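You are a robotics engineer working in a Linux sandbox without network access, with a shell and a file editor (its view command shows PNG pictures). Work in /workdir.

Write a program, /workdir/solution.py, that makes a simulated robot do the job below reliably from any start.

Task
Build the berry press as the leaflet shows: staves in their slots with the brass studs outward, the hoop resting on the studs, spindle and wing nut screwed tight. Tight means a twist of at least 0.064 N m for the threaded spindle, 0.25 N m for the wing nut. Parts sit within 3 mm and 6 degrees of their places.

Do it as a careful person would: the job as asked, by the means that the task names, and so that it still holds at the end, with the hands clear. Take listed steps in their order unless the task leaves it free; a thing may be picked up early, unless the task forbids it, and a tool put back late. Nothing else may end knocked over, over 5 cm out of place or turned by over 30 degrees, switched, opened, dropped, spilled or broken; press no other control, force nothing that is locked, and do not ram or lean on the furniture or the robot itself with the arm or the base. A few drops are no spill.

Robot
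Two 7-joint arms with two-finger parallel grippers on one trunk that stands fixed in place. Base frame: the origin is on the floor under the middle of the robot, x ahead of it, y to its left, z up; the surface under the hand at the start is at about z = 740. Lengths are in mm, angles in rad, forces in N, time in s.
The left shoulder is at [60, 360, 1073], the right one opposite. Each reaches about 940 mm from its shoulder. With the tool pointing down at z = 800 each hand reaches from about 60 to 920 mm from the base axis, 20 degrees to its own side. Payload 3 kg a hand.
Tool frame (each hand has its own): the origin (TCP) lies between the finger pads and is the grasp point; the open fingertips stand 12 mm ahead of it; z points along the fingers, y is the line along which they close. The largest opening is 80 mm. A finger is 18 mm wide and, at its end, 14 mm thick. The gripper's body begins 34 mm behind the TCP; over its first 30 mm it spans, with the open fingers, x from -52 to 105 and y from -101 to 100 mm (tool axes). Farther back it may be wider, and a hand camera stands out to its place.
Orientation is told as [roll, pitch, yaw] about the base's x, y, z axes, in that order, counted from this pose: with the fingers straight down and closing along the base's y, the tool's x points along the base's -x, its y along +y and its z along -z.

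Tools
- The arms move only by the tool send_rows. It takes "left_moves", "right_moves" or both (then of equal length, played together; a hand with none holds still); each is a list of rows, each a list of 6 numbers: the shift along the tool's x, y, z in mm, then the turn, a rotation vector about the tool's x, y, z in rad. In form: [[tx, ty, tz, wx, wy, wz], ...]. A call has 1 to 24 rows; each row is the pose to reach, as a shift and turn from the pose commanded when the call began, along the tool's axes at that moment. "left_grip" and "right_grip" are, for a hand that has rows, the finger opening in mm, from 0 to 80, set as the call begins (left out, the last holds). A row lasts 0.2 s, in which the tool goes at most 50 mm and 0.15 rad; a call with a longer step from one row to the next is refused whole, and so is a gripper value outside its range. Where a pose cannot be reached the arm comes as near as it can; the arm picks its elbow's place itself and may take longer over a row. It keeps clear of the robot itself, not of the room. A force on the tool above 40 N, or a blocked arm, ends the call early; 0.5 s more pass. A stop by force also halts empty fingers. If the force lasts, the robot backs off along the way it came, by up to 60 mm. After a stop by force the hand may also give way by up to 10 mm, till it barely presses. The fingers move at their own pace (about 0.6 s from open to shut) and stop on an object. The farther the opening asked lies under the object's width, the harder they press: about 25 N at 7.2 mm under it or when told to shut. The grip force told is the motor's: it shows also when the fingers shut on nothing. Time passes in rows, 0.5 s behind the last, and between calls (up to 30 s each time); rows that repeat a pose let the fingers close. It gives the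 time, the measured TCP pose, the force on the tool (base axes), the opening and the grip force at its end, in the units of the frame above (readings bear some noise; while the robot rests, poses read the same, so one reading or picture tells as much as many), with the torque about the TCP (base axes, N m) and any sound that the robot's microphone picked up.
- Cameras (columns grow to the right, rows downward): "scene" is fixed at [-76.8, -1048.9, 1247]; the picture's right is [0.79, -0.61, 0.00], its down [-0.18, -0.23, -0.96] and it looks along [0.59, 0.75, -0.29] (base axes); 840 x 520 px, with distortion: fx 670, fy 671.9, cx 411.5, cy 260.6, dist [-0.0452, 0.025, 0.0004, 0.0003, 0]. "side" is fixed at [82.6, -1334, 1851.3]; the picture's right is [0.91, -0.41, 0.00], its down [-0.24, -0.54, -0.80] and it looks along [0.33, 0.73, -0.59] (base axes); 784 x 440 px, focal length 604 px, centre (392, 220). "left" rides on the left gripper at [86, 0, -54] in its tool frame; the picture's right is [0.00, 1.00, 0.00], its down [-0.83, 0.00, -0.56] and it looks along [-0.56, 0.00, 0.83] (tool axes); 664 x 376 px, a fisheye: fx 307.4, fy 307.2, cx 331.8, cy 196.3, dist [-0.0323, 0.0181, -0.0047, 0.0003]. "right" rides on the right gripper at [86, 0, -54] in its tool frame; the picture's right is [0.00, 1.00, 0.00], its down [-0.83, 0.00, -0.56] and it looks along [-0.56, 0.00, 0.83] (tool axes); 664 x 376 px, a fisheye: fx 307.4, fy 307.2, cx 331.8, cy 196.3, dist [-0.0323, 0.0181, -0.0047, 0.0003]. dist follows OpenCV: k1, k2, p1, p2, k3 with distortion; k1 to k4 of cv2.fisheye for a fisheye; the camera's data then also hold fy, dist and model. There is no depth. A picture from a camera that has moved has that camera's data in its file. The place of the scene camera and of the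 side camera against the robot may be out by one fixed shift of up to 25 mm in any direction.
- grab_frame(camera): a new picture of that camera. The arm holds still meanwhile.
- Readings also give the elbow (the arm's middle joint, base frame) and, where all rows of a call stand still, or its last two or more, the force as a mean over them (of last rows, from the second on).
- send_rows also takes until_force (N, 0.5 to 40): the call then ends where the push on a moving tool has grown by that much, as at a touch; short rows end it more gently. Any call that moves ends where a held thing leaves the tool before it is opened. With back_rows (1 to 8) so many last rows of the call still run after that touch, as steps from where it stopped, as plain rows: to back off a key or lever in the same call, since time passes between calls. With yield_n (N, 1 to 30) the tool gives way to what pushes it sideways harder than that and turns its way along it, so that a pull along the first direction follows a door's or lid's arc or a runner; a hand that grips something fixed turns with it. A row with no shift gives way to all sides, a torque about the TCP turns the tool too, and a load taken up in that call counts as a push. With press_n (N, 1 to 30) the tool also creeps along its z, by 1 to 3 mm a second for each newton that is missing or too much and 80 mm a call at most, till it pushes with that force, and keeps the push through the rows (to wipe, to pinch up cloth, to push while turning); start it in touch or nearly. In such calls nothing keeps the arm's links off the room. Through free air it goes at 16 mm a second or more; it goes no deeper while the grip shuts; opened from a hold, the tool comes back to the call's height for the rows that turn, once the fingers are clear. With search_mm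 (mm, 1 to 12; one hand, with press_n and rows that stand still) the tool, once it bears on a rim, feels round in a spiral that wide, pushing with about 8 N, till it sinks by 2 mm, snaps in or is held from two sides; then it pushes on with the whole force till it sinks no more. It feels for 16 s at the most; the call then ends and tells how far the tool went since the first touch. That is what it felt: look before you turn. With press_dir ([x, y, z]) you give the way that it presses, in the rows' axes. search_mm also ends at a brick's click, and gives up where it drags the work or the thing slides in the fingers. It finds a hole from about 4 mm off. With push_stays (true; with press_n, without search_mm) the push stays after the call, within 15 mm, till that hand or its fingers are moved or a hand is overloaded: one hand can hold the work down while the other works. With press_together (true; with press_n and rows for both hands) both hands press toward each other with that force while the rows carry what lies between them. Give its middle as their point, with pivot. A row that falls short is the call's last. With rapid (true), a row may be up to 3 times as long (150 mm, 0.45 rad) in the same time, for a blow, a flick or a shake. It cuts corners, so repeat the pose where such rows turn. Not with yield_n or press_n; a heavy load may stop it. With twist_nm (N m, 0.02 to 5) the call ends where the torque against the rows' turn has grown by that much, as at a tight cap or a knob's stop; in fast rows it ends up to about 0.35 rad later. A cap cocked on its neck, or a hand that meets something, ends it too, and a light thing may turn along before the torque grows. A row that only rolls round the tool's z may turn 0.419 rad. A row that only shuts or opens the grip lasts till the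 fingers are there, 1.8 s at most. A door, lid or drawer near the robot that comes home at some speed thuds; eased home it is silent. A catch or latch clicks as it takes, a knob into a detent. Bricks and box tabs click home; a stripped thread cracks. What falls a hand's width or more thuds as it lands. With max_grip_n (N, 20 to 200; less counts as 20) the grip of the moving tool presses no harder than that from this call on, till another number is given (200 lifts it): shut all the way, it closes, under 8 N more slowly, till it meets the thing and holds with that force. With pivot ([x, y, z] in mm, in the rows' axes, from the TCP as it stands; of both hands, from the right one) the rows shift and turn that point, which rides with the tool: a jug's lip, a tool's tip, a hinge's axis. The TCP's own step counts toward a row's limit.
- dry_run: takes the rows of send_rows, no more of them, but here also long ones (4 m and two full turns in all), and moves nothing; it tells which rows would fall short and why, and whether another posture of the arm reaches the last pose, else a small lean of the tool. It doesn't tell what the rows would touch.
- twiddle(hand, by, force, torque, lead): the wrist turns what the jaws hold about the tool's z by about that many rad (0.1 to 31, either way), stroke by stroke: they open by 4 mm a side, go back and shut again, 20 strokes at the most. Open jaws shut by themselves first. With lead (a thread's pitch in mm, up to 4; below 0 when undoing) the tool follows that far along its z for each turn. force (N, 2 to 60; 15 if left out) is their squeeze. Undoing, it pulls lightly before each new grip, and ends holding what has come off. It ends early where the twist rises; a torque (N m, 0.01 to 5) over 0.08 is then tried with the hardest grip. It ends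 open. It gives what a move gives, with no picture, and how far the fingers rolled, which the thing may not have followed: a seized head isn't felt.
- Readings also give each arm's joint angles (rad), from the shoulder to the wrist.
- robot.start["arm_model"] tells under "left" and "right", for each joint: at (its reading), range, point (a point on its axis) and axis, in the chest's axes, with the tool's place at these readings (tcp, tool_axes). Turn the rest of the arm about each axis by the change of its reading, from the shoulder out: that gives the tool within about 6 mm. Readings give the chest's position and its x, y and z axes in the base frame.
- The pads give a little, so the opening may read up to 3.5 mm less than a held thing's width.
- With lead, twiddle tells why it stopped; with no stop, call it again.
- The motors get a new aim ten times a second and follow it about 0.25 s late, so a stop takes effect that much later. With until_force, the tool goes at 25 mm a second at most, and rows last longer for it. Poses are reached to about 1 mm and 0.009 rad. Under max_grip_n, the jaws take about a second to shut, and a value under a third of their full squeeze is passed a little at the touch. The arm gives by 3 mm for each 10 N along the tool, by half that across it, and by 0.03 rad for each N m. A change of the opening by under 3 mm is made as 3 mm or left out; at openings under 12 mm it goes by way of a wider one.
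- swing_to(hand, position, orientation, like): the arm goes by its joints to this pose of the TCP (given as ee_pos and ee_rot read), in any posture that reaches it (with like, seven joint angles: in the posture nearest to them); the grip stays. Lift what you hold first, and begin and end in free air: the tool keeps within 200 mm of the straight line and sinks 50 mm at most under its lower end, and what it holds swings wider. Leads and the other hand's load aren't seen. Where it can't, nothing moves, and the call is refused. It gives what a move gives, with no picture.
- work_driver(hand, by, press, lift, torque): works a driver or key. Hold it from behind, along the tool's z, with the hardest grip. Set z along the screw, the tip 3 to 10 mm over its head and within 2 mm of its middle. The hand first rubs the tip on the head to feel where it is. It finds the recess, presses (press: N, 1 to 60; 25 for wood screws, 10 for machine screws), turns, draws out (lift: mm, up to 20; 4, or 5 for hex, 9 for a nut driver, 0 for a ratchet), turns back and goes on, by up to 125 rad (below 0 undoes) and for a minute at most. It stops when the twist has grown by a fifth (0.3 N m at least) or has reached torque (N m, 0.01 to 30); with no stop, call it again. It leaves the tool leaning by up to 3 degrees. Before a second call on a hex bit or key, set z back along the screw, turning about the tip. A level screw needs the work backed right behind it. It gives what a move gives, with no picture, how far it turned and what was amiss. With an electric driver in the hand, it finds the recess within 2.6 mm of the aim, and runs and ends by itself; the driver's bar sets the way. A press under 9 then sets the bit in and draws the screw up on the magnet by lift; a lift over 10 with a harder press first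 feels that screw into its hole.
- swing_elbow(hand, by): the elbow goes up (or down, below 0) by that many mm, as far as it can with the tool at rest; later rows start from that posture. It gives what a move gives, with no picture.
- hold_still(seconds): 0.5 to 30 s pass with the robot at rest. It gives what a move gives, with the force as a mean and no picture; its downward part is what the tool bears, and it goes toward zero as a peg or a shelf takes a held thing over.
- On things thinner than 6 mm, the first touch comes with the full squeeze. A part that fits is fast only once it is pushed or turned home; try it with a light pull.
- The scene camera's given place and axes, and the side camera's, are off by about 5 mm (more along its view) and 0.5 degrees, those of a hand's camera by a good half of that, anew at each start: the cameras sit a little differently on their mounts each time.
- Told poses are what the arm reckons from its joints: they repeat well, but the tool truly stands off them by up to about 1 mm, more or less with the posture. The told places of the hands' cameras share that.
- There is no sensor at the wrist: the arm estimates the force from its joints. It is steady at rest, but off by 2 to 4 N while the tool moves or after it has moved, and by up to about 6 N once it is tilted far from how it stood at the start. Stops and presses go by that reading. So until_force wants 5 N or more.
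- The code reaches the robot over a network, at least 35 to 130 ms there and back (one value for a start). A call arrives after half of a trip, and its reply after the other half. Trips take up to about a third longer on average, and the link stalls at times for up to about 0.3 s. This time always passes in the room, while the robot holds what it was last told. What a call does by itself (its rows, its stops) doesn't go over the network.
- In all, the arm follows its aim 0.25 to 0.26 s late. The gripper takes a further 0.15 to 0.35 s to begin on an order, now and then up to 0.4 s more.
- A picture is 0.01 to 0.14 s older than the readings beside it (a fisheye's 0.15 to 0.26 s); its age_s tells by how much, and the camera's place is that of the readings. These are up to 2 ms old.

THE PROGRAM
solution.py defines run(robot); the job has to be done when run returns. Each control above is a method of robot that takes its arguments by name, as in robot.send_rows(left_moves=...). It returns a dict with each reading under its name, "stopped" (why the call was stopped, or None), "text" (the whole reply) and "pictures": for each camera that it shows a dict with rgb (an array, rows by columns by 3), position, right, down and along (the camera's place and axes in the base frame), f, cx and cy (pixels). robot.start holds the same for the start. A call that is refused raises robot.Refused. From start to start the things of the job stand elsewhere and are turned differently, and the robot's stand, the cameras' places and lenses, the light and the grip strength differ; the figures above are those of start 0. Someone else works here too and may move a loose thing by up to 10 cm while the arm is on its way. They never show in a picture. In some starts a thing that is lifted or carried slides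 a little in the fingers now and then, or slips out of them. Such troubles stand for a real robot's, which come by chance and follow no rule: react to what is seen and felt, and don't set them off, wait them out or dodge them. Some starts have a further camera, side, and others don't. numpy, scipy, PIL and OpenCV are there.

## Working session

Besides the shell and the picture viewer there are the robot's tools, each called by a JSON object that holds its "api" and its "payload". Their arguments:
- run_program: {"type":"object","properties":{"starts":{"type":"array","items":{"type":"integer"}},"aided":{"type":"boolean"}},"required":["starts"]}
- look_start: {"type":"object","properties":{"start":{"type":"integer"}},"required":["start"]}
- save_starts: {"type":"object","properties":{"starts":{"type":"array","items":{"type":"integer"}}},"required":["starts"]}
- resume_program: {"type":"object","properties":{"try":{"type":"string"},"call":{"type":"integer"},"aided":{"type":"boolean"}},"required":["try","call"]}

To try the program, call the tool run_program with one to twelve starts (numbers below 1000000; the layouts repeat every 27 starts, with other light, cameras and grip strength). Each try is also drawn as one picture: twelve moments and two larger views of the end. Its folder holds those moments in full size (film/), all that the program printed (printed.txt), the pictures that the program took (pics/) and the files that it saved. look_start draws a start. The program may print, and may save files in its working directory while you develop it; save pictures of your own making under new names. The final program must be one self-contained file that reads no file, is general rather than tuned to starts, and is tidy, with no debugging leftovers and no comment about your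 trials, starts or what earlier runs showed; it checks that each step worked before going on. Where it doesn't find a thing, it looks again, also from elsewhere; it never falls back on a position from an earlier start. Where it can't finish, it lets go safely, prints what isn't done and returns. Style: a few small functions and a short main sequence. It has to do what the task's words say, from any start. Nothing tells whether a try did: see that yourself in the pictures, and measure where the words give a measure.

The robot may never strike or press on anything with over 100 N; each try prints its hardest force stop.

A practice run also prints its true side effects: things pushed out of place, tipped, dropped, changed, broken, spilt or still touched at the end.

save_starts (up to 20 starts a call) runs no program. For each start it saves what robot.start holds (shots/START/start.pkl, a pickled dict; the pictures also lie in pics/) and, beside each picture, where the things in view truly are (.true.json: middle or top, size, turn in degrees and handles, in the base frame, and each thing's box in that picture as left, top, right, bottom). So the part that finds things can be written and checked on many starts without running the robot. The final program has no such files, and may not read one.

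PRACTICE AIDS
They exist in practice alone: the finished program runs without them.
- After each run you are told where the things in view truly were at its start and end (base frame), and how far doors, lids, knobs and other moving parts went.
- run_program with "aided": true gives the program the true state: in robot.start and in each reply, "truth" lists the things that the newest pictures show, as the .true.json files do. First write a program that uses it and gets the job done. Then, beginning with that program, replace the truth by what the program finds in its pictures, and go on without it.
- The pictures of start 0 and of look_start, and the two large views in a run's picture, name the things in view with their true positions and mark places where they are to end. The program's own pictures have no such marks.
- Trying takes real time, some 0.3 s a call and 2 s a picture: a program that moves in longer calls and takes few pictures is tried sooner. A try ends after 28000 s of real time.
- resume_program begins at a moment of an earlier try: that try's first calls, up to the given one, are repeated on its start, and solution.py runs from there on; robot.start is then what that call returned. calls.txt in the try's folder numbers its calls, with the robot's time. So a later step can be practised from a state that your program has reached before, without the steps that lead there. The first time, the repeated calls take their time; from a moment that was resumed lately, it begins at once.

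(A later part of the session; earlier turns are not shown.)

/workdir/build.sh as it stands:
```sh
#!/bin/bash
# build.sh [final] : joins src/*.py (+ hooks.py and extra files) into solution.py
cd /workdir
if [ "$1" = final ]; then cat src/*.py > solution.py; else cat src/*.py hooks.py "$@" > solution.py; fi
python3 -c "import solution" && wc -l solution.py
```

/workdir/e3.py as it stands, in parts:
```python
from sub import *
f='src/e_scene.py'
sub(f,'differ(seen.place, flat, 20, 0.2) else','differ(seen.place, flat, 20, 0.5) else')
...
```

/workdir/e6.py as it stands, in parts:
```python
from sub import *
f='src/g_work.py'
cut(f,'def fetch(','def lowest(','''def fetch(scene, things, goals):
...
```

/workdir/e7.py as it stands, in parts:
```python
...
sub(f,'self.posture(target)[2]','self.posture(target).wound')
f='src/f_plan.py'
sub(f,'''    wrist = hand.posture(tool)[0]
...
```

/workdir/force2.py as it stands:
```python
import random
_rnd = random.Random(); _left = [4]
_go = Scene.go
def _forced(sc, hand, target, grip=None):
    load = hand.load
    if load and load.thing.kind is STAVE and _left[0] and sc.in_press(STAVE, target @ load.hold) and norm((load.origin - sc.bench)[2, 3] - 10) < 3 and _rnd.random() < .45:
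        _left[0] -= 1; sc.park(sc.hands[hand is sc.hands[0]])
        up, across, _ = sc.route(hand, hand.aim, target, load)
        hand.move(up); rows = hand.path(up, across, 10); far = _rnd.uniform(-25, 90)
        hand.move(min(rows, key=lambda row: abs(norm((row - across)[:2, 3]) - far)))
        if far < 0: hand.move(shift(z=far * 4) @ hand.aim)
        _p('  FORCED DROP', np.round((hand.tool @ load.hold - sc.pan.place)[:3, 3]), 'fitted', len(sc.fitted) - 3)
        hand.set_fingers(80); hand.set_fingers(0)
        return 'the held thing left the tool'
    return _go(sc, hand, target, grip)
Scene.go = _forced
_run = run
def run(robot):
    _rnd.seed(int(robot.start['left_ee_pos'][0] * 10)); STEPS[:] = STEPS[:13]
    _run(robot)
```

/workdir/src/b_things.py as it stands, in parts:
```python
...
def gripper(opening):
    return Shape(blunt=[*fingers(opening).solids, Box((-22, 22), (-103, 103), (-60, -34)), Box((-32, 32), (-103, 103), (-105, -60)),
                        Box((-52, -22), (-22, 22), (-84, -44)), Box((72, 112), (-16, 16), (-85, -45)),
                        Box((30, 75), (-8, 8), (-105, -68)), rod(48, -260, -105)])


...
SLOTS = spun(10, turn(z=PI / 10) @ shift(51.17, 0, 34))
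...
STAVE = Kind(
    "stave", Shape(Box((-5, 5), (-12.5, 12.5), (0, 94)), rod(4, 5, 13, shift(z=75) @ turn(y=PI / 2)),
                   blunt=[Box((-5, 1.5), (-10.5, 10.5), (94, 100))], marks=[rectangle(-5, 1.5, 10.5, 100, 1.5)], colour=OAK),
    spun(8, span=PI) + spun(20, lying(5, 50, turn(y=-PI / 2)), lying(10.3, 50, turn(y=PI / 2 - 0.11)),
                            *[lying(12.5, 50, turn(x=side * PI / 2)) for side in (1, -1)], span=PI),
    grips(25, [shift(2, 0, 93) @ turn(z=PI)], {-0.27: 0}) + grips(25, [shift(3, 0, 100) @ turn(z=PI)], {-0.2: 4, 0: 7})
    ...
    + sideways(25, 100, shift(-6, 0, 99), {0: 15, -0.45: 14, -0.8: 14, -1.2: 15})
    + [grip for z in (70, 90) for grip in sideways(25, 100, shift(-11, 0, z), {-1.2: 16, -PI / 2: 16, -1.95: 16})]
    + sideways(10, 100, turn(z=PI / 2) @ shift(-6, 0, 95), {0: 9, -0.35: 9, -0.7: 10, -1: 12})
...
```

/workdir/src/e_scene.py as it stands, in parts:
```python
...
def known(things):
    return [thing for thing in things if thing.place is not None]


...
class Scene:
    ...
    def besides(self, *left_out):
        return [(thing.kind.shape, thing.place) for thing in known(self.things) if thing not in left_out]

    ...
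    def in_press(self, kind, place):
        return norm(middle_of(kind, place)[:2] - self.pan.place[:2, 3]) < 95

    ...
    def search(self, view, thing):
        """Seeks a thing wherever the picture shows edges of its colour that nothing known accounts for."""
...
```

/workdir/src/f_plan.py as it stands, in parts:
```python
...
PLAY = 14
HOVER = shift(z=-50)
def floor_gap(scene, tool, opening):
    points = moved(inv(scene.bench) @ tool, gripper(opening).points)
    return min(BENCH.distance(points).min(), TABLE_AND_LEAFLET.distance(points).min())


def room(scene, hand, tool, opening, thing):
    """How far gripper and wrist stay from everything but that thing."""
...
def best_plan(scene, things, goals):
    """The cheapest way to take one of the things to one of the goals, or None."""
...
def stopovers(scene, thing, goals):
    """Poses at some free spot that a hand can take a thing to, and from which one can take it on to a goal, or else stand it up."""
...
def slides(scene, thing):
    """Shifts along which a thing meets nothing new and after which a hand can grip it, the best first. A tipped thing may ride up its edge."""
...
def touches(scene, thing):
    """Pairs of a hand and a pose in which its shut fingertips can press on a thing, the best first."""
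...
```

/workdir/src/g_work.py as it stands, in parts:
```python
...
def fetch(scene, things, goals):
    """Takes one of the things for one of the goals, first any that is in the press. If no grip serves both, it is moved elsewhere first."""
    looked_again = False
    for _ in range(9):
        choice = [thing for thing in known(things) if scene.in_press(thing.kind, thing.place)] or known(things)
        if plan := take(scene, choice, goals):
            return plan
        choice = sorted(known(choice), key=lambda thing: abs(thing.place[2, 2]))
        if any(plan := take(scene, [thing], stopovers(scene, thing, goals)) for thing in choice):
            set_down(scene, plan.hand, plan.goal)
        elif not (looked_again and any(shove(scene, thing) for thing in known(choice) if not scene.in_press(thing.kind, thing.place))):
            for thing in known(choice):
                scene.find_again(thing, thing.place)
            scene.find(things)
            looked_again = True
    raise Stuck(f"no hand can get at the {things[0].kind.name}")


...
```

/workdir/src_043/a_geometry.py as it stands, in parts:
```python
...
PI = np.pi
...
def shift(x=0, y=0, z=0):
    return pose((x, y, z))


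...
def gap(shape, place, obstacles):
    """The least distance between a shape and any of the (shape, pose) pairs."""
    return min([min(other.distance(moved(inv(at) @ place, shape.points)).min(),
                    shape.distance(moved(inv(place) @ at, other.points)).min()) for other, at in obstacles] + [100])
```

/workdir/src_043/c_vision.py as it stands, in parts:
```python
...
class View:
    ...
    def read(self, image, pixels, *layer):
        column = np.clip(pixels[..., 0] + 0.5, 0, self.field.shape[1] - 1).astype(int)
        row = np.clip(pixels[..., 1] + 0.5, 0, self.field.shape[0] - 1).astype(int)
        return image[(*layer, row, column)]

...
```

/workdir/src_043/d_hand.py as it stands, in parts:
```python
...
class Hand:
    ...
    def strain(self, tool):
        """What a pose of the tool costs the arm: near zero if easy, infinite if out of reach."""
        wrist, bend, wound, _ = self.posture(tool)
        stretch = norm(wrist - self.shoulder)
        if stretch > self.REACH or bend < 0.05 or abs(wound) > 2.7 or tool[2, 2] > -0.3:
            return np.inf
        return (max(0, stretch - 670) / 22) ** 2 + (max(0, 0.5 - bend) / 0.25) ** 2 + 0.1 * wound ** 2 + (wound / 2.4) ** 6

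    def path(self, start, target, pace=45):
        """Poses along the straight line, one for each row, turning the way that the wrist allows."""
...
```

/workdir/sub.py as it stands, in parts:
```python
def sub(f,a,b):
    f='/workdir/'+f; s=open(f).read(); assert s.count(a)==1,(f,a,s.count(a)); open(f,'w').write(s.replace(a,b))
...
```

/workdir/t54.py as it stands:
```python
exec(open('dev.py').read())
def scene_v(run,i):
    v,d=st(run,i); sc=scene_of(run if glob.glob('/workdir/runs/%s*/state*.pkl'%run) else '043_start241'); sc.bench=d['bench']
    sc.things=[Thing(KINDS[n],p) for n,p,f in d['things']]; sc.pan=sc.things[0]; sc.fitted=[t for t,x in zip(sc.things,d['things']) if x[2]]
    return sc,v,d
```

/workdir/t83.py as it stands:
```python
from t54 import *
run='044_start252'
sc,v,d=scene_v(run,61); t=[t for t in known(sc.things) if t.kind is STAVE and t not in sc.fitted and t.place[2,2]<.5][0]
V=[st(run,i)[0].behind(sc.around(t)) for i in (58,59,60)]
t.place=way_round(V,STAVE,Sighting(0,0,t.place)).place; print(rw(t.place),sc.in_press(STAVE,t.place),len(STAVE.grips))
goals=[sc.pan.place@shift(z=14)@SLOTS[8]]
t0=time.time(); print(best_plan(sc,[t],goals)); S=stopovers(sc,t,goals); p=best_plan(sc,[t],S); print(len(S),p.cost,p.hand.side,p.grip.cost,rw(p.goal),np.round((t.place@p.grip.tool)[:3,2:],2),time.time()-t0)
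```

```bash
cd /workdir && cat >> t83.py <<'EOF'
EOF
sed -i '$d' t83.py; cat >> t83.py <<'EOF'
h=sc.hands[0]
for g in STAVE.grips:
    tool=t.place@g.tool
    if h.strain(tool)<np.inf and room(sc,h,tool,g.width+PLAY,t)>-8:
        near=sc.besides(t); G=gripper(g.width+PLAY); w=min(near,key=lambda o:gap(G,tool,[o])); nm=[k for k,v in KINDS.items() if v.shape is w[0]][0]
        print(g.width,g.cost,np.round(tool[:3,3]),np.round(tool[:3,2],2),'strain %.1f floor %.1f room %.1f %.1f %.1f'%(h.strain(tool),floor_gap(sc,tool,g.width+PLAY),room(sc,h,tool,g.width+PLAY,t),room(sc,h,tool,g.width,t),room(sc,h,tool@HOVER,g.width+PLAY,t)),nm,np.round(w[1][:3,3]))
EOF
python3 t83.py
```

```text
[611.7  78.4 795.8  53.  -77.2  52.2] True 99
25 11 [607.  67. 804.] [-0.28 -0.65 -0.71] strain 0.5 floor 37.6 room -1.8 -2.2 3.6 pan [628. -23. 740.]
25 12 [607.  67. 804.] [-0.22 -0.5  -0.83] strain 0.6 floor 36.3 room -2.4 -2.5 14.7 pan [628. -23. 740.]
25 14 [611.  78. 802.] [-0.28 -0.65 -0.71] strain 0.5 floor 30.3 room -2.4 -1.6 0.6 pan [628. -23. 740.]
25 15 [611.  78. 802.] [-0.16 -0.34 -0.93] strain 0.9 floor 29.2 room -2.3 -1.7 24.6 pan [628. -23. 740.]
25 16 [608.  69. 807.] [-0.16 -0.34 -0.93] strain 0.9 floor 36.8 room -0.3 -0.3 31.8 pan [628. -23. 740.]
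```

```bash
cd /workdir && cat > /tmp/e.py <<'EOF'
import sys; sys.path.insert(0,'/workdir')
from sub import *
E='src/e_scene.py'; F='src/f_plan.py'; G='src/g_work.py'; B='src/b_things.py'
sub(B,"shift(-11, 0, z), {-1.2: 16, -PI / 2: 16, -1.95: 16})]","shift(-12.5, 0, z), {-0.8: 16, -1.2: 16, -1.9: 16})]")
sub(G,"for thing in known(choice) if not scene.in_press(thing.kind, thing.place))):","for thing in known(choice))):")
EOF
python3 /tmp/e.py; cat >> t83.py <<'EOF'
goals=[sc.pan.place@shift(z=14)@SLOTS[8]]
t0=time.time(); S=stopovers(sc,t,goals); p=best_plan(sc,[t],S); print(len(S),p and (p.cost,p.hand.side,p.grip.cost,rw(p.goal)),time.time()-t0)
t0=time.time(); W=slides(sc,t); T=touches(sc,t); print(np.round(W[:4]),len(T),T and np.round(T[0][1][:3,2:],2).T,time.time()-t0)
EOF
python3 t83.py
```

```text
[611.7  78.4 795.8  53.  -77.2  52.2] True 99
25 11 [607.  67. 804.] [-0.28 -0.65 -0.71] strain 0.5 floor 37.6 room -1.8 -2.2 3.6 pan [628. -23. 740.]
25 12 [607.  67. 804.] [-0.22 -0.5  -0.83] strain 0.6 floor 36.3 room -2.4 -2.5 14.7 pan [628. -23. 740.]
25 14 [611.  78. 802.] [-0.28 -0.65 -0.71] strain 0.5 floor 30.3 room -2.4 -1.6 0.6 pan [628. -23. 740.]
25 15 [611.  78. 802.] [-0.16 -0.34 -0.93] strain 0.9 floor 29.2 room -2.3 -1.7 24.6 pan [628. -23. 740.]
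25 16 [601.  51. 809.] [-0.28 -0.65 -0.71] strain 0.5 floor 43.4 room 2.0 1.5 11.2 pan [628. -23. 740.]
25 16 [608.  69. 808.] [-0.28 -0.65 -0.71] strain 0.5 floor 40.0 room 0.1 0.1 4.0 pan [628. -23. 740.]
25 16 [608.  69. 808.] [-0.16 -0.34 -0.93] strain 0.9 floor 38.1 room 0.6 1.1 32.3 pan [628. -23. 740.]
3 (np.float64(20.544729759800468), 'left', 16, array([648.2, 391.6, 744.6,   6.5, -89.8,   6.5])) 52.050365924835205
[[ 0. 60.  0.]] 60 [[  0.     0.    -1.  ]
 [596.11  38.46 807.68]] 18.391085624694824
```

```bash
cd /workdir && ./build.sh force2.py
```

```text
1574 solution.py
```

{"api": "run_program", "payload": {"starts": [250,251,252,253,254,255,257,258,261,217,218,243], "aided": true}}

```text
start 250: the program ran to its end; ended at 1470 s after 725 calls; force stops 0; side effects: none; picture: runs/045_start250/film.png
truly, at the start (base frame, mm): berry press pan middle [833.0, -36.0, 767.0], turned -92.0 degrees; oak stave middle [629.0, 321.0, 800.0], turned -90.0 degrees; oak stave middle [629.0, 269.0, 800.0], turned -90.0 degrees; oak stave middle [629.0, 217.0, 800.0], turned -90.0 degrees; oak stave middle [628.0, 165.0, 800.0], turned -90.0 degrees; oak stave middle [628.0, 113.0, 800.0], turned -90.0 degrees; oak stave middle [689.0, 320.0, 800.0], turned -90.0 degrees; oak stave middle [689.0, 268.0, 800.0], turned -90.0 degrees; oak stave middle [689.0, 216.0, 800.0], turned -90.0 degrees; oak stave middle [688.0, 164.0, 800.0], turned -90.0 degrees; oak stave middle [688.0, 112.0, 800.0], turned -90.0 degrees; steel hoop middle [815.0, 215.0, 758.0], turned -90.0 degrees; strainer disc middle [919.0, -242.0, 758.0], turned 92.0 degrees; return spring middle [674.0, -492.0, 751.0], turned -177.0 degrees; pressure plate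 middle [689.0, -202.0, 765.0], turned 84.0 degrees; dark spacer middle [838.0, -474.0, 753.0], turned -117.0 degrees
truly, at the end (base frame, mm): berry press pan middle [623.0, -17.0, 767.0], turned -92.0 degrees; oak stave middle [641.0, -40.0, 799.0], turned -30.0 degrees; oak stave middle [605.0, -61.0, 824.0], turned -38.0 degrees; oak stave middle [691.0, -37.0, 824.0], turned 68.0 degrees; oak stave middle [637.0, -72.0, 824.0], turned -2.0 degrees; oak stave middle [650.0, -291.0, 759.0], turned -137.0 degrees; oak stave middle [674.0, 25.0, 824.0], turned 142.0 degrees; oak stave middle [609.0, 29.0, 824.0], turned -146.0 degrees; oak stave middle [676.0, -133.0, 746.0], turned 66.0 degrees; oak stave middle [613.0, -209.0, 800.0], turned 90.0 degrees; oak stave middle [586.0, -32.0, 824.0], turned -74.0 degrees; steel hoop middle [815.0, 215.0, 758.0], turned -90.0 degrees; strainer disc middle [640.0, -18.0, 785.0], turned 46.0 degrees; return spring middle [639.0, -16.0, 824.0], turned 21.0 degrees; pressure plate middle [689.0, -202.0, 765.0], turned 84.0 degrees; dark spacer middle [838.0, -474.0, 753.0], turned -117.0 degrees
Not finished: the stave does not stay in its place. Still to fit: 4 x stave

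start 251: the program ran to its end; ended at 1418 s after 690 calls; force stops 0; side effects: none; picture: runs/045_start251/film.png
truly, at the start (base frame, mm): berry press pan middle [809.0, -155.0, 767.0], turned -88.0 degrees; oak stave middle [654.0, 227.0, 800.0], turned -93.0 degrees; oak stave middle [651.0, 175.0, 800.0], turned -93.0 degrees; oak stave middle [648.0, 123.0, 800.0], turned -93.0 degrees; oak stave middle [645.0, 71.0, 800.0], turned -93.0 degrees; oak stave middle [643.0, 19.0, 800.0], turned -93.0 degrees; oak stave middle [714.0, 224.0, 800.0], turned -93.0 degrees; oak stave middle [711.0, 172.0, 800.0], turned -93.0 degrees; oak stave middle [708.0, 120.0, 800.0], turned -93.0 degrees; oak stave middle [705.0, 68.0, 800.0], turned -93.0 degrees; oak stave middle [703.0, 16.0, 800.0], turned -93.0 degrees; steel hoop middle [834.0, 113.0, 758.0], turned -93.0 degrees; strainer disc middle [897.0, -312.0, 761.0], turned 2.0 degrees; return spring middle [633.0, -403.0, 778.0], turned -46.0 degrees; pressure plate middle [725.0, -329.0, 765.0], turned -93.0 degrees; dark spacer middle [839.0, -436.0, 758.0], turned -93.0 degrees
truly, at the end (base frame, mm): berry press pan middle [630.0, -115.0, 767.0], turned -95.0 degrees; oak stave middle [604.0, -33.0, 752.0], turned -96.0 degrees; oak stave middle [696.0, -138.0, 824.0], turned 67.0 degrees; oak stave middle [610.0, -382.0, 800.0], turned 87.0 degrees; oak stave middle [653.0, -344.0, 800.0], turned 87.0 degrees; oak stave middle [641.0, -171.0, 824.0], turned -5.0 degrees; oak stave middle [641.0, 19.0, 763.0], turned -110.0 degrees; oak stave middle [682.0, -75.0, 824.0], turned 139.0 degrees; oak stave middle [618.0, -69.0, 824.0], turned -149.0 degrees; oak stave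 middle [592.0, -128.0, 824.0], turned -78.0 degrees; oak stave middle [623.0, -119.0, 799.0], turned -131.0 degrees; steel hoop middle [834.0, 113.0, 758.0], turned -93.0 degrees; strainer disc middle [646.0, -117.0, 785.0], turned -27.0 degrees; return spring middle [646.0, -117.0, 824.0], turned -52.0 degrees; pressure plate middle [725.0, -329.0, 765.0], turned -93.0 degrees; dark spacer middle [839.0, -436.0, 758.0], turned -93.0 degrees
Not finished: the stave does not stay in its place. Still to fit: 5 x stave

start 252: the program ran to its end; ended at 1992 s after 947 calls; force stops 0; side effects: none; picture: runs/045_start252/film.png
truly, at the start (base frame, mm): berry press pan middle [812.0, -47.0, 767.0], turned -93.0 degrees; oak stave middle [614.0, 314.0, 800.0], turned -90.0 degrees; oak stave middle [614.0, 262.0, 800.0], turned -90.0 degrees; oak stave middle [614.0, 210.0, 800.0], turned -90.0 degrees; oak stave middle [615.0, 158.0, 800.0], turned -90.0 degrees; oak stave middle [615.0, 106.0, 800.0], turned -90.0 degrees; oak stave middle [674.0, 314.0, 800.0], turned -90.0 degrees; oak stave middle [674.0, 262.0, 800.0], turned -90.0 degrees; oak stave middle [674.0, 210.0, 800.0], turned -90.0 degrees; oak stave middle [675.0, 158.0, 800.0], turned -90.0 degrees; oak stave middle [675.0, 106.0, 800.0], turned -90.0 degrees; steel hoop middle [800.0, 211.0, 758.0], turned -90.0 degrees; strainer disc middle [824.0, -210.0, 761.0], turned 102.0 degrees; return spring middle [740.0, -459.0, 778.0], turned -123.0 degrees; pressure plate middle [604.0, -214.0, 765.0], turned 179.0 degrees; dark spacer middle [839.0, -337.0, 758.0], turned -90.0 degrees
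truly, at the end (base frame, mm): berry press pan middle [614.0, -23.0, 767.0], turned -92.0 degrees; oak stave middle [599.0, 23.0, 824.0], turned -146.0 degrees; oak stave middle [664.0, 20.0, 824.0], turned 142.0 degrees; oak stave middle [660.0, -69.0, 824.0], turned 34.0 degrees; oak stave middle [632.0, 32.0, 824.0], turned 178.0 degrees; oak stave middle [628.0, -78.0, 824.0], turned -2.0 degrees; oak stave middle [681.0, -42.0, 824.0], turned 70.0 degrees; oak stave middle [578.0, -4.0, 824.0], turned -110.0 degrees; oak stave middle [596.0, -67.0, 824.0], turned -38.0 degrees; oak stave middle [682.0, -8.0, 824.0], turned 106.0 degrees; oak stave middle [577.0, -38.0, 824.0], turned -74.0 degrees; steel hoop middle [801.0, 211.0, 758.0], turned -90.0 degrees; strainer disc middle [630.0, -23.0, 785.0], turned 98.0 degrees; return spring middle [630.0, -22.0, 824.0], turned -110.0 degrees; pressure plate middle [604.0, -214.0, 765.0], turned 179.0 degrees; dark spacer middle [839.0, -337.0, 758.0], turned -90.0 degrees

start 253: the program ran to its end; ended at 1538 s after 642 calls; force stops 0; side effects: none; picture: runs/045_start253/film.png
truly, at the start (base frame, mm): berry press pan middle [818.0, -47.0, 767.0], turned -89.0 degrees; oak stave middle [664.0, 340.0, 800.0], turned -93.0 degrees; oak stave middle [661.0, 288.0, 800.0], turned -93.0 degrees; oak stave middle [658.0, 236.0, 800.0], turned -93.0 degrees; oak stave middle [655.0, 184.0, 800.0], turned -93.0 degrees; oak stave middle [653.0, 132.0, 800.0], turned -93.0 degrees; oak stave middle [724.0, 337.0, 800.0], turned -93.0 degrees; oak stave middle [721.0, 285.0, 800.0], turned -93.0 degrees; oak stave middle [718.0, 233.0, 800.0], turned -93.0 degrees; oak stave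 middle [715.0, 181.0, 800.0], turned -93.0 degrees; oak stave middle [712.0, 129.0, 800.0], turned -93.0 degrees; steel hoop middle [844.0, 226.0, 758.0], turned -93.0 degrees; strainer disc middle [855.0, -220.0, 761.0], turned -93.0 degrees; return spring middle [635.0, -324.0, 778.0], turned -108.0 degrees; pressure plate middle [735.0, -216.0, 765.0], turned -93.0 degrees; dark spacer middle [849.0, -323.0, 758.0], turned -93.0 degrees
truly, at the end (base frame, mm): berry press pan middle [640.0, 0.0, 767.0], turned -96.0 degrees; oak stave middle [683.0, -49.0, 824.0], turned 30.0 degrees; oak stave middle [710.0, 10.0, 824.0], turned 102.0 degrees; oak stave middle [706.0, -24.0, 824.0], turned 66.0 degrees; oak stave middle [662.0, 53.0, 824.0], turned 174.0 degrees; oak stave middle [650.0, -56.0, 824.0], turned -6.0 degrees; oak stave middle [602.0, -13.0, 824.0], turned -78.0 degrees; oak stave middle [619.0, -42.0, 824.0], turned -42.0 degrees; oak stave middle [628.0, 46.0, 824.0], turned -150.0 degrees; oak stave middle [693.0, 39.0, 824.0], turned 137.0 degrees; oak stave middle [751.0, 83.0, 753.0], turned 81.0 degrees; steel hoop middle [844.0, 225.0, 758.0], turned -93.0 degrees; strainer disc middle [656.0, -2.0, 785.0], turned -97.0 degrees; return spring middle [656.0, -2.0, 824.0], turned -118.0 degrees; pressure plate middle [735.0, -216.0, 765.0], turned -93.0 degrees; dark spacer middle [849.0, -323.0, 758.0], turned -93.0 degrees
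Not finished: no hand can get at the stave. Still to fit: 1 x stave

start 254: the program ran to its end; ended at 2546 s after 988 calls; force stops 0; side effects: none; picture: runs/045_start254/film.png
truly, at the start (base frame, mm): berry press pan middle [832.0, -51.0, 767.0], turned -100.0 degrees; oak stave middle [622.0, 316.0, 800.0], turned -91.0 degrees; oak stave middle [621.0, 264.0, 800.0], turned -91.0 degrees; oak stave middle [621.0, 212.0, 800.0], turned -91.0 degrees; oak stave middle [620.0, 160.0, 800.0], turned -91.0 degrees; oak stave middle [619.0, 108.0, 800.0], turned -91.0 degrees; oak stave middle [682.0, 315.0, 800.0], turned -91.0 degrees; oak stave middle [681.0, 263.0, 800.0], turned -91.0 degrees; oak stave middle [681.0, 211.0, 800.0], turned -91.0 degrees; oak stave middle [680.0, 159.0, 800.0], turned -91.0 degrees; oak stave middle [679.0, 107.0, 800.0], turned -91.0 degrees; steel hoop middle [807.0, 209.0, 758.0], turned -91.0 degrees; strainer disc middle [881.0, -219.0, 761.0], turned -90.0 degrees; return spring middle [679.0, -500.0, 751.0], turned 0.0 degrees; pressure plate middle [653.0, -195.0, 765.0], turned -89.0 degrees; dark spacer middle [834.0, -340.0, 758.0], turned -91.0 degrees
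truly, at the end (base frame, mm): berry press pan middle [614.0, -19.0, 767.0], turned -102.0 degrees; oak stave middle [588.0, -59.0, 824.0], turned -48.0 degrees; oak stave middle [652.0, -73.0, 824.0], turned 23.0 degrees; oak stave middle [677.0, -50.0, 824.0], turned 60.0 degrees; oak stave middle [684.0, -16.0, 824.0], turned 96.0 degrees; oak stave middle [613.0, -117.0, 816.0], turned -12.0 degrees; oak stave middle [640.0, 32.0, 824.0], turned 168.0 degrees; oak stave middle [574.0, -27.0, 824.0], turned -85.0 degrees; oak stave middle [670.0, 14.0, 824.0], turned 132.0 degrees; oak stave middle [607.0, 28.0, 824.0], turned -157.0 degrees; oak stave middle [618.0, -76.0, 824.0], turned -12.0 degrees; steel hoop middle [807.0, 209.0, 758.0], turned -91.0 degrees; strainer disc middle [629.0, -23.0, 785.0], turned -125.0 degrees; return spring middle [628.0, -22.0, 824.0], turned -168.0 degrees; pressure plate middle [654.0, -196.0, 765.0], turned -89.0 degrees; dark spacer middle [834.0, -340.0, 758.0], turned -91.0 degrees
Not finished: the stave is nowhere to be seen. Still to fit: 1 x stave

start 255: the program ran to its end; ended at 1584 s after 682 calls; force stops 0; side effects: none; picture: runs/045_start255/film.png
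truly, at the start (base frame, mm): berry press pan middle [795.0, 39.0, 767.0], turned -85.0 degrees; oak stave middle [614.0, 419.0, 800.0], turned -90.0 degrees; oak stave middle [614.0, 367.0, 800.0], turned -90.0 degrees; oak stave middle [614.0, 315.0, 800.0], turned -90.0 degrees; oak stave middle [614.0, 263.0, 800.0], turned -90.0 degrees; oak stave middle [614.0, 211.0, 800.0], turned -90.0 degrees; oak stave middle [674.0, 419.0, 800.0], turned -90.0 degrees; oak stave middle [674.0, 367.0, 800.0], turned -90.0 degrees; oak stave middle [674.0, 315.0, 800.0], turned -90.0 degrees; oak stave middle [674.0, 263.0, 800.0], turned -90.0 degrees; oak stave middle [674.0, 211.0, 800.0], turned -90.0 degrees; steel hoop middle [800.0, 315.0, 758.0], turned -90.0 degrees; strainer disc middle [835.0, -130.0, 761.0], turned -90.0 degrees; return spring middle [750.0, -315.0, 778.0], turned -90.0 degrees; pressure plate middle [715.0, -132.0, 765.0], turned -90.0 degrees; dark spacer middle [798.0, -376.0, 753.0], turned 103.0 degrees
truly, at the end (base frame, mm): berry press pan middle [611.0, 49.0, 767.0], turned -84.0 degrees; oak stave middle [621.0, 106.0, 824.0], turned -174.0 degrees; oak stave middle [599.0, 3.0, 824.0], turned -30.0 degrees; oak stave middle [744.0, -31.0, 749.0], turned -48.0 degrees; oak stave middle [633.0, -4.0, 824.0], turned 6.0 degrees; oak stave middle [577.0, 28.0, 824.0], turned -66.0 degrees; oak stave middle [680.0, 40.0, 824.0], turned 78.0 degrees; oak stave middle [654.0, 99.0, 824.0], turned 150.0 degrees; oak stave middle [590.0, 91.0, 824.0], turned -138.0 degrees; oak stave middle [664.0, 10.0, 824.0], turned 42.0 degrees; oak stave middle [677.0, 73.0, 824.0], turned 114.0 degrees; steel hoop middle [800.0, 315.0, 758.0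], turned -90.0 degrees; strainer disc middle [627.0, 50.0, 785.0], turned -84.0 degrees; return spring middle [627.0, 51.0, 824.0], turned -79.0 degrees; pressure plate middle [715.0, -132.0, 765.0], turned -90.0 degrees; dark spacer middle [798.0, -376.0, 753.0], turned 103.0 degrees
Not finished: no hand can get at the stave. Still to fit: 1 x stave

start 257: the program ran to its end; ended at 1795 s after 901 calls; force stops 0; side effects: bp stave2 on the floor; picture: runs/045_start257/film.png
truly, at the start (base frame, mm): berry press pan middle [806.0, -35.0, 767.0], turned -89.0 degrees; oak stave middle [615.0, 312.0, 800.0], turned -90.0 degrees; oak stave middle [615.0, 260.0, 800.0], turned -90.0 degrees; oak stave middle [615.0, 208.0, 800.0], turned -90.0 degrees; oak stave middle [615.0, 156.0, 800.0], turned -90.0 degrees; oak stave middle [615.0, 104.0, 800.0], turned -90.0 degrees; oak stave middle [675.0, 312.0, 800.0], turned -90.0 degrees; oak stave middle [675.0, 260.0, 800.0], turned -90.0 degrees; oak stave middle [675.0, 208.0, 800.0], turned -90.0 degrees; oak stave middle [675.0, 156.0, 800.0], turned -90.0 degrees; oak stave middle [675.0, 104.0, 800.0], turned -90.0 degrees; steel hoop middle [801.0, 208.0, 758.0], turned -90.0 degrees; strainer disc middle [832.0, -199.0, 761.0], turned 176.0 degrees; return spring middle [776.0, -442.0, 778.0], turned 121.0 degrees; pressure plate middle [715.0, -239.0, 765.0], turned -90.0 degrees; dark spacer middle [835.0, -340.0, 758.0], turned -90.0 degrees
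truly, at the end (base frame, mm): berry press pan middle [610.0, -26.0, 767.0], turned -90.0 degrees; oak stave middle [658.0, -70.0, 824.0], turned 36.0 degrees; oak stave middle [593.0, -70.0, 824.0], turned -37.0 degrees; oak stave middle [501.0, 213.0, 9.0], turned 0.0 degrees; oak stave middle [678.0, -43.0, 824.0], turned 72.0 degrees; oak stave middle [626.0, -81.0, 824.0], turned 0.0 degrees; oak stave middle [658.0, 19.0, 824.0], turned 144.0 degrees; oak stave middle [670.0, -11.0, 824.0], turned -72.0 degrees; oak stave middle [593.0, 19.0, 824.0], turned -144.0 degrees; oak stave middle [640.0, -219.0, 800.0], turned 89.0 degrees; oak stave middle [574.0, -43.0, 824.0], turned -72.0 degrees; steel hoop middle [803.0, 206.0, 758.0], turned -89.0 degrees; strainer disc middle [627.0, -26.0, 785.0], turned 152.0 degrees; return spring middle [626.0, -26.0, 824.0], turned -158.0 degrees; pressure plate middle [715.0, -239.0, 765.0], turned -90.0 degrees; dark spacer middle [835.0, -340.0, 758.0], turned -90.0 degrees
Not finished: the stave does not stay in its place. Still to fit: 3 x stave

start 258: the program ran to its end; ended at 1423 s after 625 calls; force stops 0; side effects: bp stave1 on the floor; picture: runs/045_start258/film.png
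truly, at the start (base frame, mm): berry press pan middle [817.0, -39.0, 767.0], turned -93.0 degrees; oak stave middle [614.0, 319.0, 800.0], turned -90.0 degrees; oak stave middle [614.0, 267.0, 800.0], turned -90.0 degrees; oak stave middle [614.0, 215.0, 800.0], turned -90.0 degrees; oak stave middle [614.0, 163.0, 800.0], turned -90.0 degrees; oak stave middle [614.0, 111.0, 800.0], turned -90.0 degrees; oak stave middle [674.0, 319.0, 800.0], turned -90.0 degrees; oak stave middle [674.0, 267.0, 800.0], turned -90.0 degrees; oak stave middle [674.0, 215.0, 800.0], turned -90.0 degrees; oak stave middle [674.0, 163.0, 800.0], turned -90.0 degrees; oak stave middle [674.0, 111.0, 800.0], turned -90.0 degrees; steel hoop middle [800.0, 215.0, 758.0], turned -90.0 degrees; strainer disc middle [898.0, -204.0, 759.0], turned 156.0 degrees; return spring middle [591.0, -365.0, 778.0], turned 37.0 degrees; pressure plate middle [715.0, -232.0, 765.0], turned -90.0 degrees; dark spacer middle [823.0, -474.0, 753.0], turned -99.0 degrees
truly, at the end (base frame, mm): berry press pan middle [611.0, -17.0, 767.0], turned -93.0 degrees; oak stave middle [629.0, 37.0, 824.0], turned 177.0 degrees; oak stave middle [155.0, 138.0, 9.0], turned 23.0 degrees; oak stave middle [592.0, -61.0, 824.0], turned -39.0 degrees; oak stave middle [678.0, -37.0, 824.0], turned 70.0 degrees; oak stave middle [624.0, -73.0, 824.0], turned -3.0 degrees; oak stave middle [661.0, 25.0, 824.0], turned 141.0 degrees; oak stave middle [596.0, 28.0, 824.0], turned -147.0 degrees; oak stave middle [679.0, -3.0, 824.0], turned 106.0 degrees; oak stave middle [656.0, -64.0, 824.0], turned 33.0 degrees; oak stave middle [573.0, -33.0, 824.0], turned -75.0 degrees; steel hoop middle [800.0, 215.0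, 758.0], turned -90.0 degrees; strainer disc middle [627.0, -19.0, 785.0], turned 111.0 degrees; return spring middle [626.0, -19.0, 824.0], turned 34.0 degrees; pressure plate middle [715.0, -232.0, 765.0], turned -90.0 degrees; dark spacer middle [823.0, -474.0, 753.0], turned -99.0 degrees
Not finished: the stave is nowhere to be seen. Still to fit: 1 x stave

start 261: the program ran to its end; ended at 1732 s after 1036 calls; force stops 25, the hardest at 44 N; side effects: none; picture: runs/045_start261/film.png
truly, at the start (base frame, mm): berry press pan middle [796.0, 43.0, 767.0], turned -94.0 degrees; oak stave middle [616.0, 418.0, 800.0], turned -91.0 degrees; oak stave middle [615.0, 366.0, 800.0], turned -91.0 degrees; oak stave middle [614.0, 314.0, 800.0], turned -91.0 degrees; oak stave middle [613.0, 262.0, 800.0], turned -91.0 degrees; oak stave middle [611.0, 210.0, 800.0], turned -91.0 degrees; oak stave middle [676.0, 416.0, 800.0], turned -91.0 degrees; oak stave middle [675.0, 364.0, 800.0], turned -91.0 degrees; oak stave middle [674.0, 312.0, 800.0], turned -91.0 degrees; oak stave middle [673.0, 260.0, 800.0], turned -91.0 degrees; oak stave middle [671.0, 208.0, 800.0], turned -91.0 degrees; steel hoop middle [800.0, 309.0, 758.0], turned -91.0 degrees; strainer disc middle [824.0, -137.0, 761.0], turned -91.0 degrees; return spring middle [733.0, -399.0, 751.0], turned 176.0 degrees; pressure plate middle [590.0, -87.0, 765.0], turned -24.0 degrees; dark spacer middle [821.0, -240.0, 758.0], turned -91.0 degrees
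truly, at the end (base frame, mm): berry press pan middle [604.0, 63.0, 767.0], turned -95.0 degrees; oak stave middle [628.0, -148.0, 800.0], turned 179.0 degrees; oak stave middle [615.0, 366.0, 800.0], turned -91.0 degrees; oak stave middle [584.0, 20.0, 824.0], turned -41.0 degrees; oak stave middle [641.0, 20.0, 793.0], turned -4.0 degrees; oak stave middle [614.0, 7.0, 824.0], turned -5.0 degrees; oak stave middle [565.0, 49.0, 824.0], turned -77.0 degrees; oak stave middle [670.0, 40.0, 824.0], turned 67.0 degrees; oak stave middle [649.0, 97.0, 824.0], turned -41.0 degrees; oak stave middle [591.0, 109.0, 824.0], turned -149.0 degrees; oak stave middle [751.0, 173.0, 751.0], turned 29.0 degrees; steel hoop middle [800.0, 309.0, 758.0], turned -91.0 degrees; strainer disc middle [620.0, 62.0, 785.0], turned -94.0 degrees; return spring middle [619.0, 63.0, 824.0], turned -78.0 degrees; pressure plate middle [590.0, -87.0, 765.0], turned -24.0 degrees; dark spacer middle [821.0, -240.0, 758.0], turned -91.0 degrees
Not finished: the stave does not stay in its place. Still to fit: 4 x stave

start 217: the program ran to its end; ended at 1077 s after 546 calls; force stops 0; side effects: none; picture: runs/045_start217/film.png
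truly, at the start (base frame, mm): berry press pan middle [822.0, 50.0, 767.0], turned 77.0 degrees; oak stave middle [607.0, 420.0, 800.0], turned -91.0 degrees; oak stave middle [607.0, 368.0, 800.0], turned -91.0 degrees; oak stave middle [606.0, 316.0, 800.0], turned -91.0 degrees; oak stave middle [605.0, 264.0, 800.0], turned -91.0 degrees; oak stave middle [605.0, 212.0, 800.0], turned -91.0 degrees; oak stave middle [667.0, 419.0, 800.0], turned -91.0 degrees; oak stave middle [667.0, 367.0, 800.0], turned -91.0 degrees; oak stave middle [666.0, 315.0, 800.0], turned -91.0 degrees; oak stave middle [665.0, 263.0, 800.0], turned -91.0 degrees; oak stave middle [665.0, 211.0, 800.0], turned -91.0 degrees; steel hoop middle [792.0, 314.0, 758.0], turned -91.0 degrees; strainer disc middle [822.0, -131.0, 761.0], turned -91.0 degrees; return spring middle [622.0, -240.0, 778.0], turned -104.0 degrees; pressure plate middle [702.0, -132.0, 765.0], turned -91.0 degrees; dark spacer middle [821.0, -234.0, 758.0], turned -91.0 degrees
truly, at the end (base frame, mm): berry press pan middle [630.0, 51.0, 767.0], turned 78.0 degrees; oak stave middle [637.0, 4.0, 824.0], turned 24.0 degrees; oak stave middle [670.0, 60.0, 824.0], turned 96.0 degrees; oak stave middle [567.0, 81.0, 824.0], turned -120.0 degrees; oak stave middle [626.0, 108.0, 824.0], turned 168.0 degrees; oak stave middle [604.0, 0.0, 824.0], turned -12.0 degrees; oak stave middle [560.0, 48.0, 824.0], turned -84.0 degrees; oak stave middle [663.0, 27.0, 824.0], turned 60.0 degrees; oak stave middle [656.0, 91.0, 824.0], turned 132.0 degrees; oak stave middle [592.0, 104.0, 824.0], turned -156.0 degrees; oak stave middle [574.0, 16.0, 824.0], turned -48.0 degrees; steel hoop middle [792.0, 314.0, 758.0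], turned -91.0 degrees; strainer disc middle [615.0, 54.0, 785.0], turned -102.0 degrees; return spring middle [615.0, 54.0, 824.0], turned -100.0 degrees; pressure plate middle [702.0, -132.0, 765.0], turned -91.0 degrees; dark spacer middle [821.0, -234.0, 758.0], turned -91.0 degrees

start 218: the program ran to its end; ended at 1686 s after 767 calls; force stops 0; side effects: none; picture: runs/045_start218/film.png
truly, at the start (base frame, mm): berry press pan middle [844.0, 11.0, 767.0], turned 91.0 degrees; oak stave middle [613.0, 365.0, 800.0], turned -89.0 degrees; oak stave middle [614.0, 313.0, 800.0], turned -89.0 degrees; oak stave middle [615.0, 261.0, 800.0], turned -89.0 degrees; oak stave middle [616.0, 209.0, 800.0], turned -89.0 degrees; oak stave middle [618.0, 157.0, 800.0], turned -89.0 degrees; oak stave middle [673.0, 366.0, 800.0], turned -89.0 degrees; oak stave middle [674.0, 314.0, 800.0], turned -89.0 degrees; oak stave middle [675.0, 262.0, 800.0], turned -89.0 degrees; oak stave middle [676.0, 210.0, 800.0], turned -89.0 degrees; oak stave middle [678.0, 158.0, 800.0], turned -89.0 degrees; steel hoop middle [801.0, 265.0, 758.0], turned -89.0 degrees; strainer disc middle [834.0, -149.0, 761.0], turned 4.0 degrees; return spring middle [737.0, -446.0, 751.0], turned 180.0 degrees; pressure plate middle [727.0, -184.0, 765.0], turned -89.0 degrees; dark spacer middle [798.0, -426.0, 753.0], turned 124.0 degrees
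truly, at the end (base frame, mm): berry press pan middle [649.0, 28.0, 767.0], turned 93.0 degrees; oak stave middle [663.0, 74.0, 824.0], turned 147.0 degrees; oak stave middle [598.0, 70.0, 824.0], turned -141.0 degrees; oak stave middle [582.0, 8.0, 824.0], turned -69.0 degrees; oak stave middle [603.0, -18.0, 824.0], turned -33.0 degrees; oak stave middle [667.0, -15.0, 824.0], turned 39.0 degrees; oak stave middle [685.0, 47.0, 824.0], turned 111.0 degrees; oak stave middle [630.0, 83.0, 824.0], turned -177.0 degrees; oak stave middle [580.0, 42.0, 824.0], turned -105.0 degrees; oak stave middle [686.0, 13.0, 824.0], turned 75.0 degrees; oak stave middle [636.0, -27.0, 824.0], turned 3.0 degrees; steel hoop middle [802.0, 264.0, 758.0], turned -89.0 degrees; strainer disc middle [634.0, 27.0, 785.0], turned -20.0 degrees; return spring middle [632.0, 27.0, 824.0], turned 25.0 degrees; pressure plate middle [727.0, -184.0, 765.0], turned -89.0 degrees; dark spacer middle [798.0, -426.0, 753.0], turned 124.0 degrees

start 243: the program ran to its end; ended at 937 s after 320 calls; force stops 0; side effects: none; picture: runs/045_start243/film.png
truly, at the start (base frame, mm): berry press pan middle [842.0, -42.0, 767.0], turned -90.0 degrees; oak stave middle [605.0, 313.0, 800.0], turned -89.0 degrees; oak stave middle [606.0, 261.0, 800.0], turned -89.0 degrees; oak stave middle [607.0, 209.0, 800.0], turned -89.0 degrees; oak stave middle [608.0, 157.0, 800.0], turned -89.0 degrees; oak stave middle [609.0, 105.0, 800.0], turned -89.0 degrees; oak stave middle [665.0, 314.0, 800.0], turned -89.0 degrees; oak stave middle [666.0, 262.0, 800.0], turned -89.0 degrees; oak stave middle [667.0, 210.0, 800.0], turned -89.0 degrees; oak stave middle [668.0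, 158.0, 800.0], turned -89.0 degrees; oak stave middle [669.0, 106.0, 800.0], turned -89.0 degrees; steel hoop middle [793.0, 212.0, 758.0], turned -89.0 degrees; strainer disc middle [835.0, -232.0, 761.0], turned -89.0 degrees; return spring middle [765.0, -495.0, 751.0], turned 4.0 degrees; pressure plate middle [640.0, -201.0, 765.0], turned -32.0 degrees; dark spacer middle [837.0, -335.0, 758.0], turned -89.0 degrees
truly, at the end (base frame, mm): berry press pan middle [606.0, -24.0, 767.0], turned -90.0 degrees; oak stave middle [605.0, 313.0, 800.0], turned -89.0 degrees; oak stave middle [606.0, 261.0, 800.0], turned -89.0 degrees; oak stave middle [607.0, 209.0, 800.0], turned -89.0 degrees; oak stave middle [608.0, 157.0, 800.0], turned -89.0 degrees; oak stave middle [609.0, 105.0, 800.0], turned -89.0 degrees; oak stave middle [665.0, 314.0, 800.0], turned -89.0 degrees; oak stave middle [666.0, 262.0, 800.0], turned -89.0 degrees; oak stave middle [667.0, 210.0, 800.0], turned -89.0 degrees; oak stave middle [668.0, 158.0, 800.0], turned -89.0 degrees; oak stave middle [588.0, -32.0, 796.0], turned -37.0 degrees; steel hoop middle [793.0, 212.0, 758.0], turned -89.0 degrees; strainer disc middle [623.0, -25.0, 785.0], turned -113.0 degrees; return spring middle [623.0, -25.0, 824.0], turned 44.0 degrees; pressure plate middle [640.0, -201.0, 765.0], turned -32.0 degrees; dark spacer middle [837.0, -335.0, 758.0], turned -89.0 degrees
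Not finished: no hand can get at the stave. Still to fit: 10 x stave
```

```bash
cd /workdir && cat > t84.py <<'EOF'
import glob,re,sys
for f in sorted(glob.glob('runs/%s_*/log.txt'%sys.argv[1])):
    L=open(f).read().split('\n'); print('##',f.split('/')[1][9:],'FAIL' if 'Not finished' in open(f.replace('log','printed')).read() else 'ok')
    for k,l in enumerate(L):
        if 'FORCED' in l:
            nxt=next((x for x in L[k+1:k+9] if re.search('CONFIRM|INSPECT.*True',x)),'')
            print('  ',re.sub(r' +',' ',re.sub(r'\[(\d+) \d+s\]|FORCED DROP',r'\1',l)+re.sub(r'\[\d+ \d+s\]|CONFIRM|stave','',nxt)).replace('. ',' ').replace('.]',']').split(' from')[0][:105])
EOF
python3 t84.py 045
```

```text
## 217 ok
   208 [-10 -50 151] fitted 1 INSPECT v37 True 0.91/0.84
   269 [ 37 34 180] fitted 3 INSPECT v46 True 0.93/0.79
   410 [ 5 94 205] fitted 8 v70 True 0.48 0.70 [705 120 749] axis [ 0.99 -0.17 -0 ]
   438 [ 8 73 205] fitted 8 v77 True 0.36 0.68 [623 130 825] axis [-0 -0 1]
## 218 ok
   411 [ 1 -50 129] fitted 8 INSPECT v78 True 0.80/0.81
   427 [ 54 42 208] fitted 9 v80 True 0.44 0.79 [707 120 775] axis [-0.36 -0.78 0.51]
   616 [ 66 107 206] fitted 9 v116 True 0.62 0.74 [760 98 750] axis [-1 -0.05 0 ]
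   688 [ 56 92 208] fitted 9 v128 True 0.52 0.79 [788 73 748] axis [ 0.08 -0.98 0.16]
## 243 FAIL
   170 [-12 41 205] fitted 0 v34 True 0.46 0.71 [589 -32 794] axis [-0.51 -0.84 0.2 ]
## 250 FAIL
   163 [-49 -14 112] fitted 0 INSPECT v31 True 0.96/0.79
   178 [ -6 -16 207] fitted 1 v33 True 0.49 0.68 [682 -56 807] axis [ 0.95 -0.3 0.03]
   400 [-30 -21 205] fitted 5 v73 False 0.18 0.56 [ 533 -115 731] axis [ 0.13 -0.78 -0.61]
   515 [ 25 -54 205] fitted 6 v95 True 0.58 0.76 [ 676 -133 746] axis [ 0.9 -0.41 0.12]
## 251 FAIL
   164 [ -5 49 205] fitted 0 v31 False 0.43 0.51 [ 550 -140 742] axis [-0.06 0.74 0.66]
   237 [ -5 -51 158] fitted 1 INSPECT v44 True 0.88/0.87
   300 [ 32 85 206] fitted 3 v53 False 0.32 0.55 [591 -24 752] axis [-1 -0.05 0 ]
   344 [ 39 74 206] fitted 3 v61 True 0.60 0.73 [640 20 763] axis [-0.94 0.34 0 ]
## 252 ok
   197 [-38 2 205] fitted 0 v42 True 0.45 0.75 [635 -56 803] axis [ 0.75 -0.61 0.25]
   306 [ 48 -19 139] fitted 2 v61 True 0.30 0.69 [668 2 793] axis [0.4 0.91 0.01]
   362 [ 47 -18 172] fitted 2 v70 True 0.56 0.65 [738 -59 774] axis [-0.72 0.32 0.62]
   452 [ 34 119 208] fitted 3 v84 True 0.49 0.61 [558 74 758] axis [-0.98 -0.03 -0.19]
## 253 FAIL
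   227 [ 33 26 207] fitted 2 v42 True 0.53 0.72 [618 122 774] axis [-0.08 0.81 -0.58]
   259 [ 49 21 208] fitted 2 v47 False 0.28 0.70 [692 85 754] axis [ 0.97 -0.26 0 ]
   333 [ 47 -22 113] fitted 2 INSPECT v61 True 0.90/0.77
   389 [-26 44 199] fitted 4 INSPECT v70 True 0.91/0.80
## 254 FAIL
   164 [-45 14 205] fitted 0 v33 True 0.36 0.75 [635 4 802] axis [ 0.98 0.2 -0.01]
   252 [-11 -50 206] fitted 1 INSPECT v46 True 0.91/0.82
   267 [ 43 -21 206] fitted 2 v50 True 0.43 0.66 [ 622 -118 749] axis [-0.99 -0.16 0 ]
   305 [ 40 -12 207] fitted 2 v57 True 0.34 0.60 [649 -86 794] axis [ 0.37 0.77 -0.52]
## 255 FAIL
   188 [-46 -22 203] fitted 0 INSPECT v36 True 0.96/0.70
   345 [-26 -44 205] fitted 5 v64 True 0.43 0.71 [582 -41 775] axis [-0.22 -0.59 -0.77]
   382 [-26 -45 157] fitted 5 INSPECT v69 True 0.83/0.78
   399 [ 34 -37 187] fitted 6 v73 True 0.34 0.69 [745 -31 749] axis [0.74 0.67 0.01]
## 257 FAIL
   323 [-13 99 206] fitted 4 v59 True 0.49 0.78 [599 18 801] axis [ 0.02 -1 -0.04]
   370 [-27 81 205] fitted 4 v66 False 0.39 0.42 [521 116 762] axis [ 0.14 0.79 -0.6 ]
   447 [-17 -6 206] fitted 5 v80 False 0.38 0.57 [523 -61 741] axis [-0.09 0.84 0.53]
   513 [-30 -41 137] fitted 5 INSPECT v92 True 0.82/0.81
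## 258 FAIL
   484 [-45 38 205] fitted 9 v89 False 0.41 0.48 [536 -59 762] axis [-0.05 0.99 0.15]
## 261 FAIL
   273 [ 37 74 205] fitted 3 v50 True 0.66 0.79 [563 118 792] axis [ 0.1 0.99 -0.02]
   348 [-27 44 205] fitted 4 INSPECT v63 True 0.89/0.72
   364 [-34 -40 175] fitted 5 INSPECT v65 True 0.86/0.77
   380 [ 33 11 207] fitted 6 v67 False 0.19 0.51 [665 11 761] axis [-0.47 0.38 0.8 ]
```

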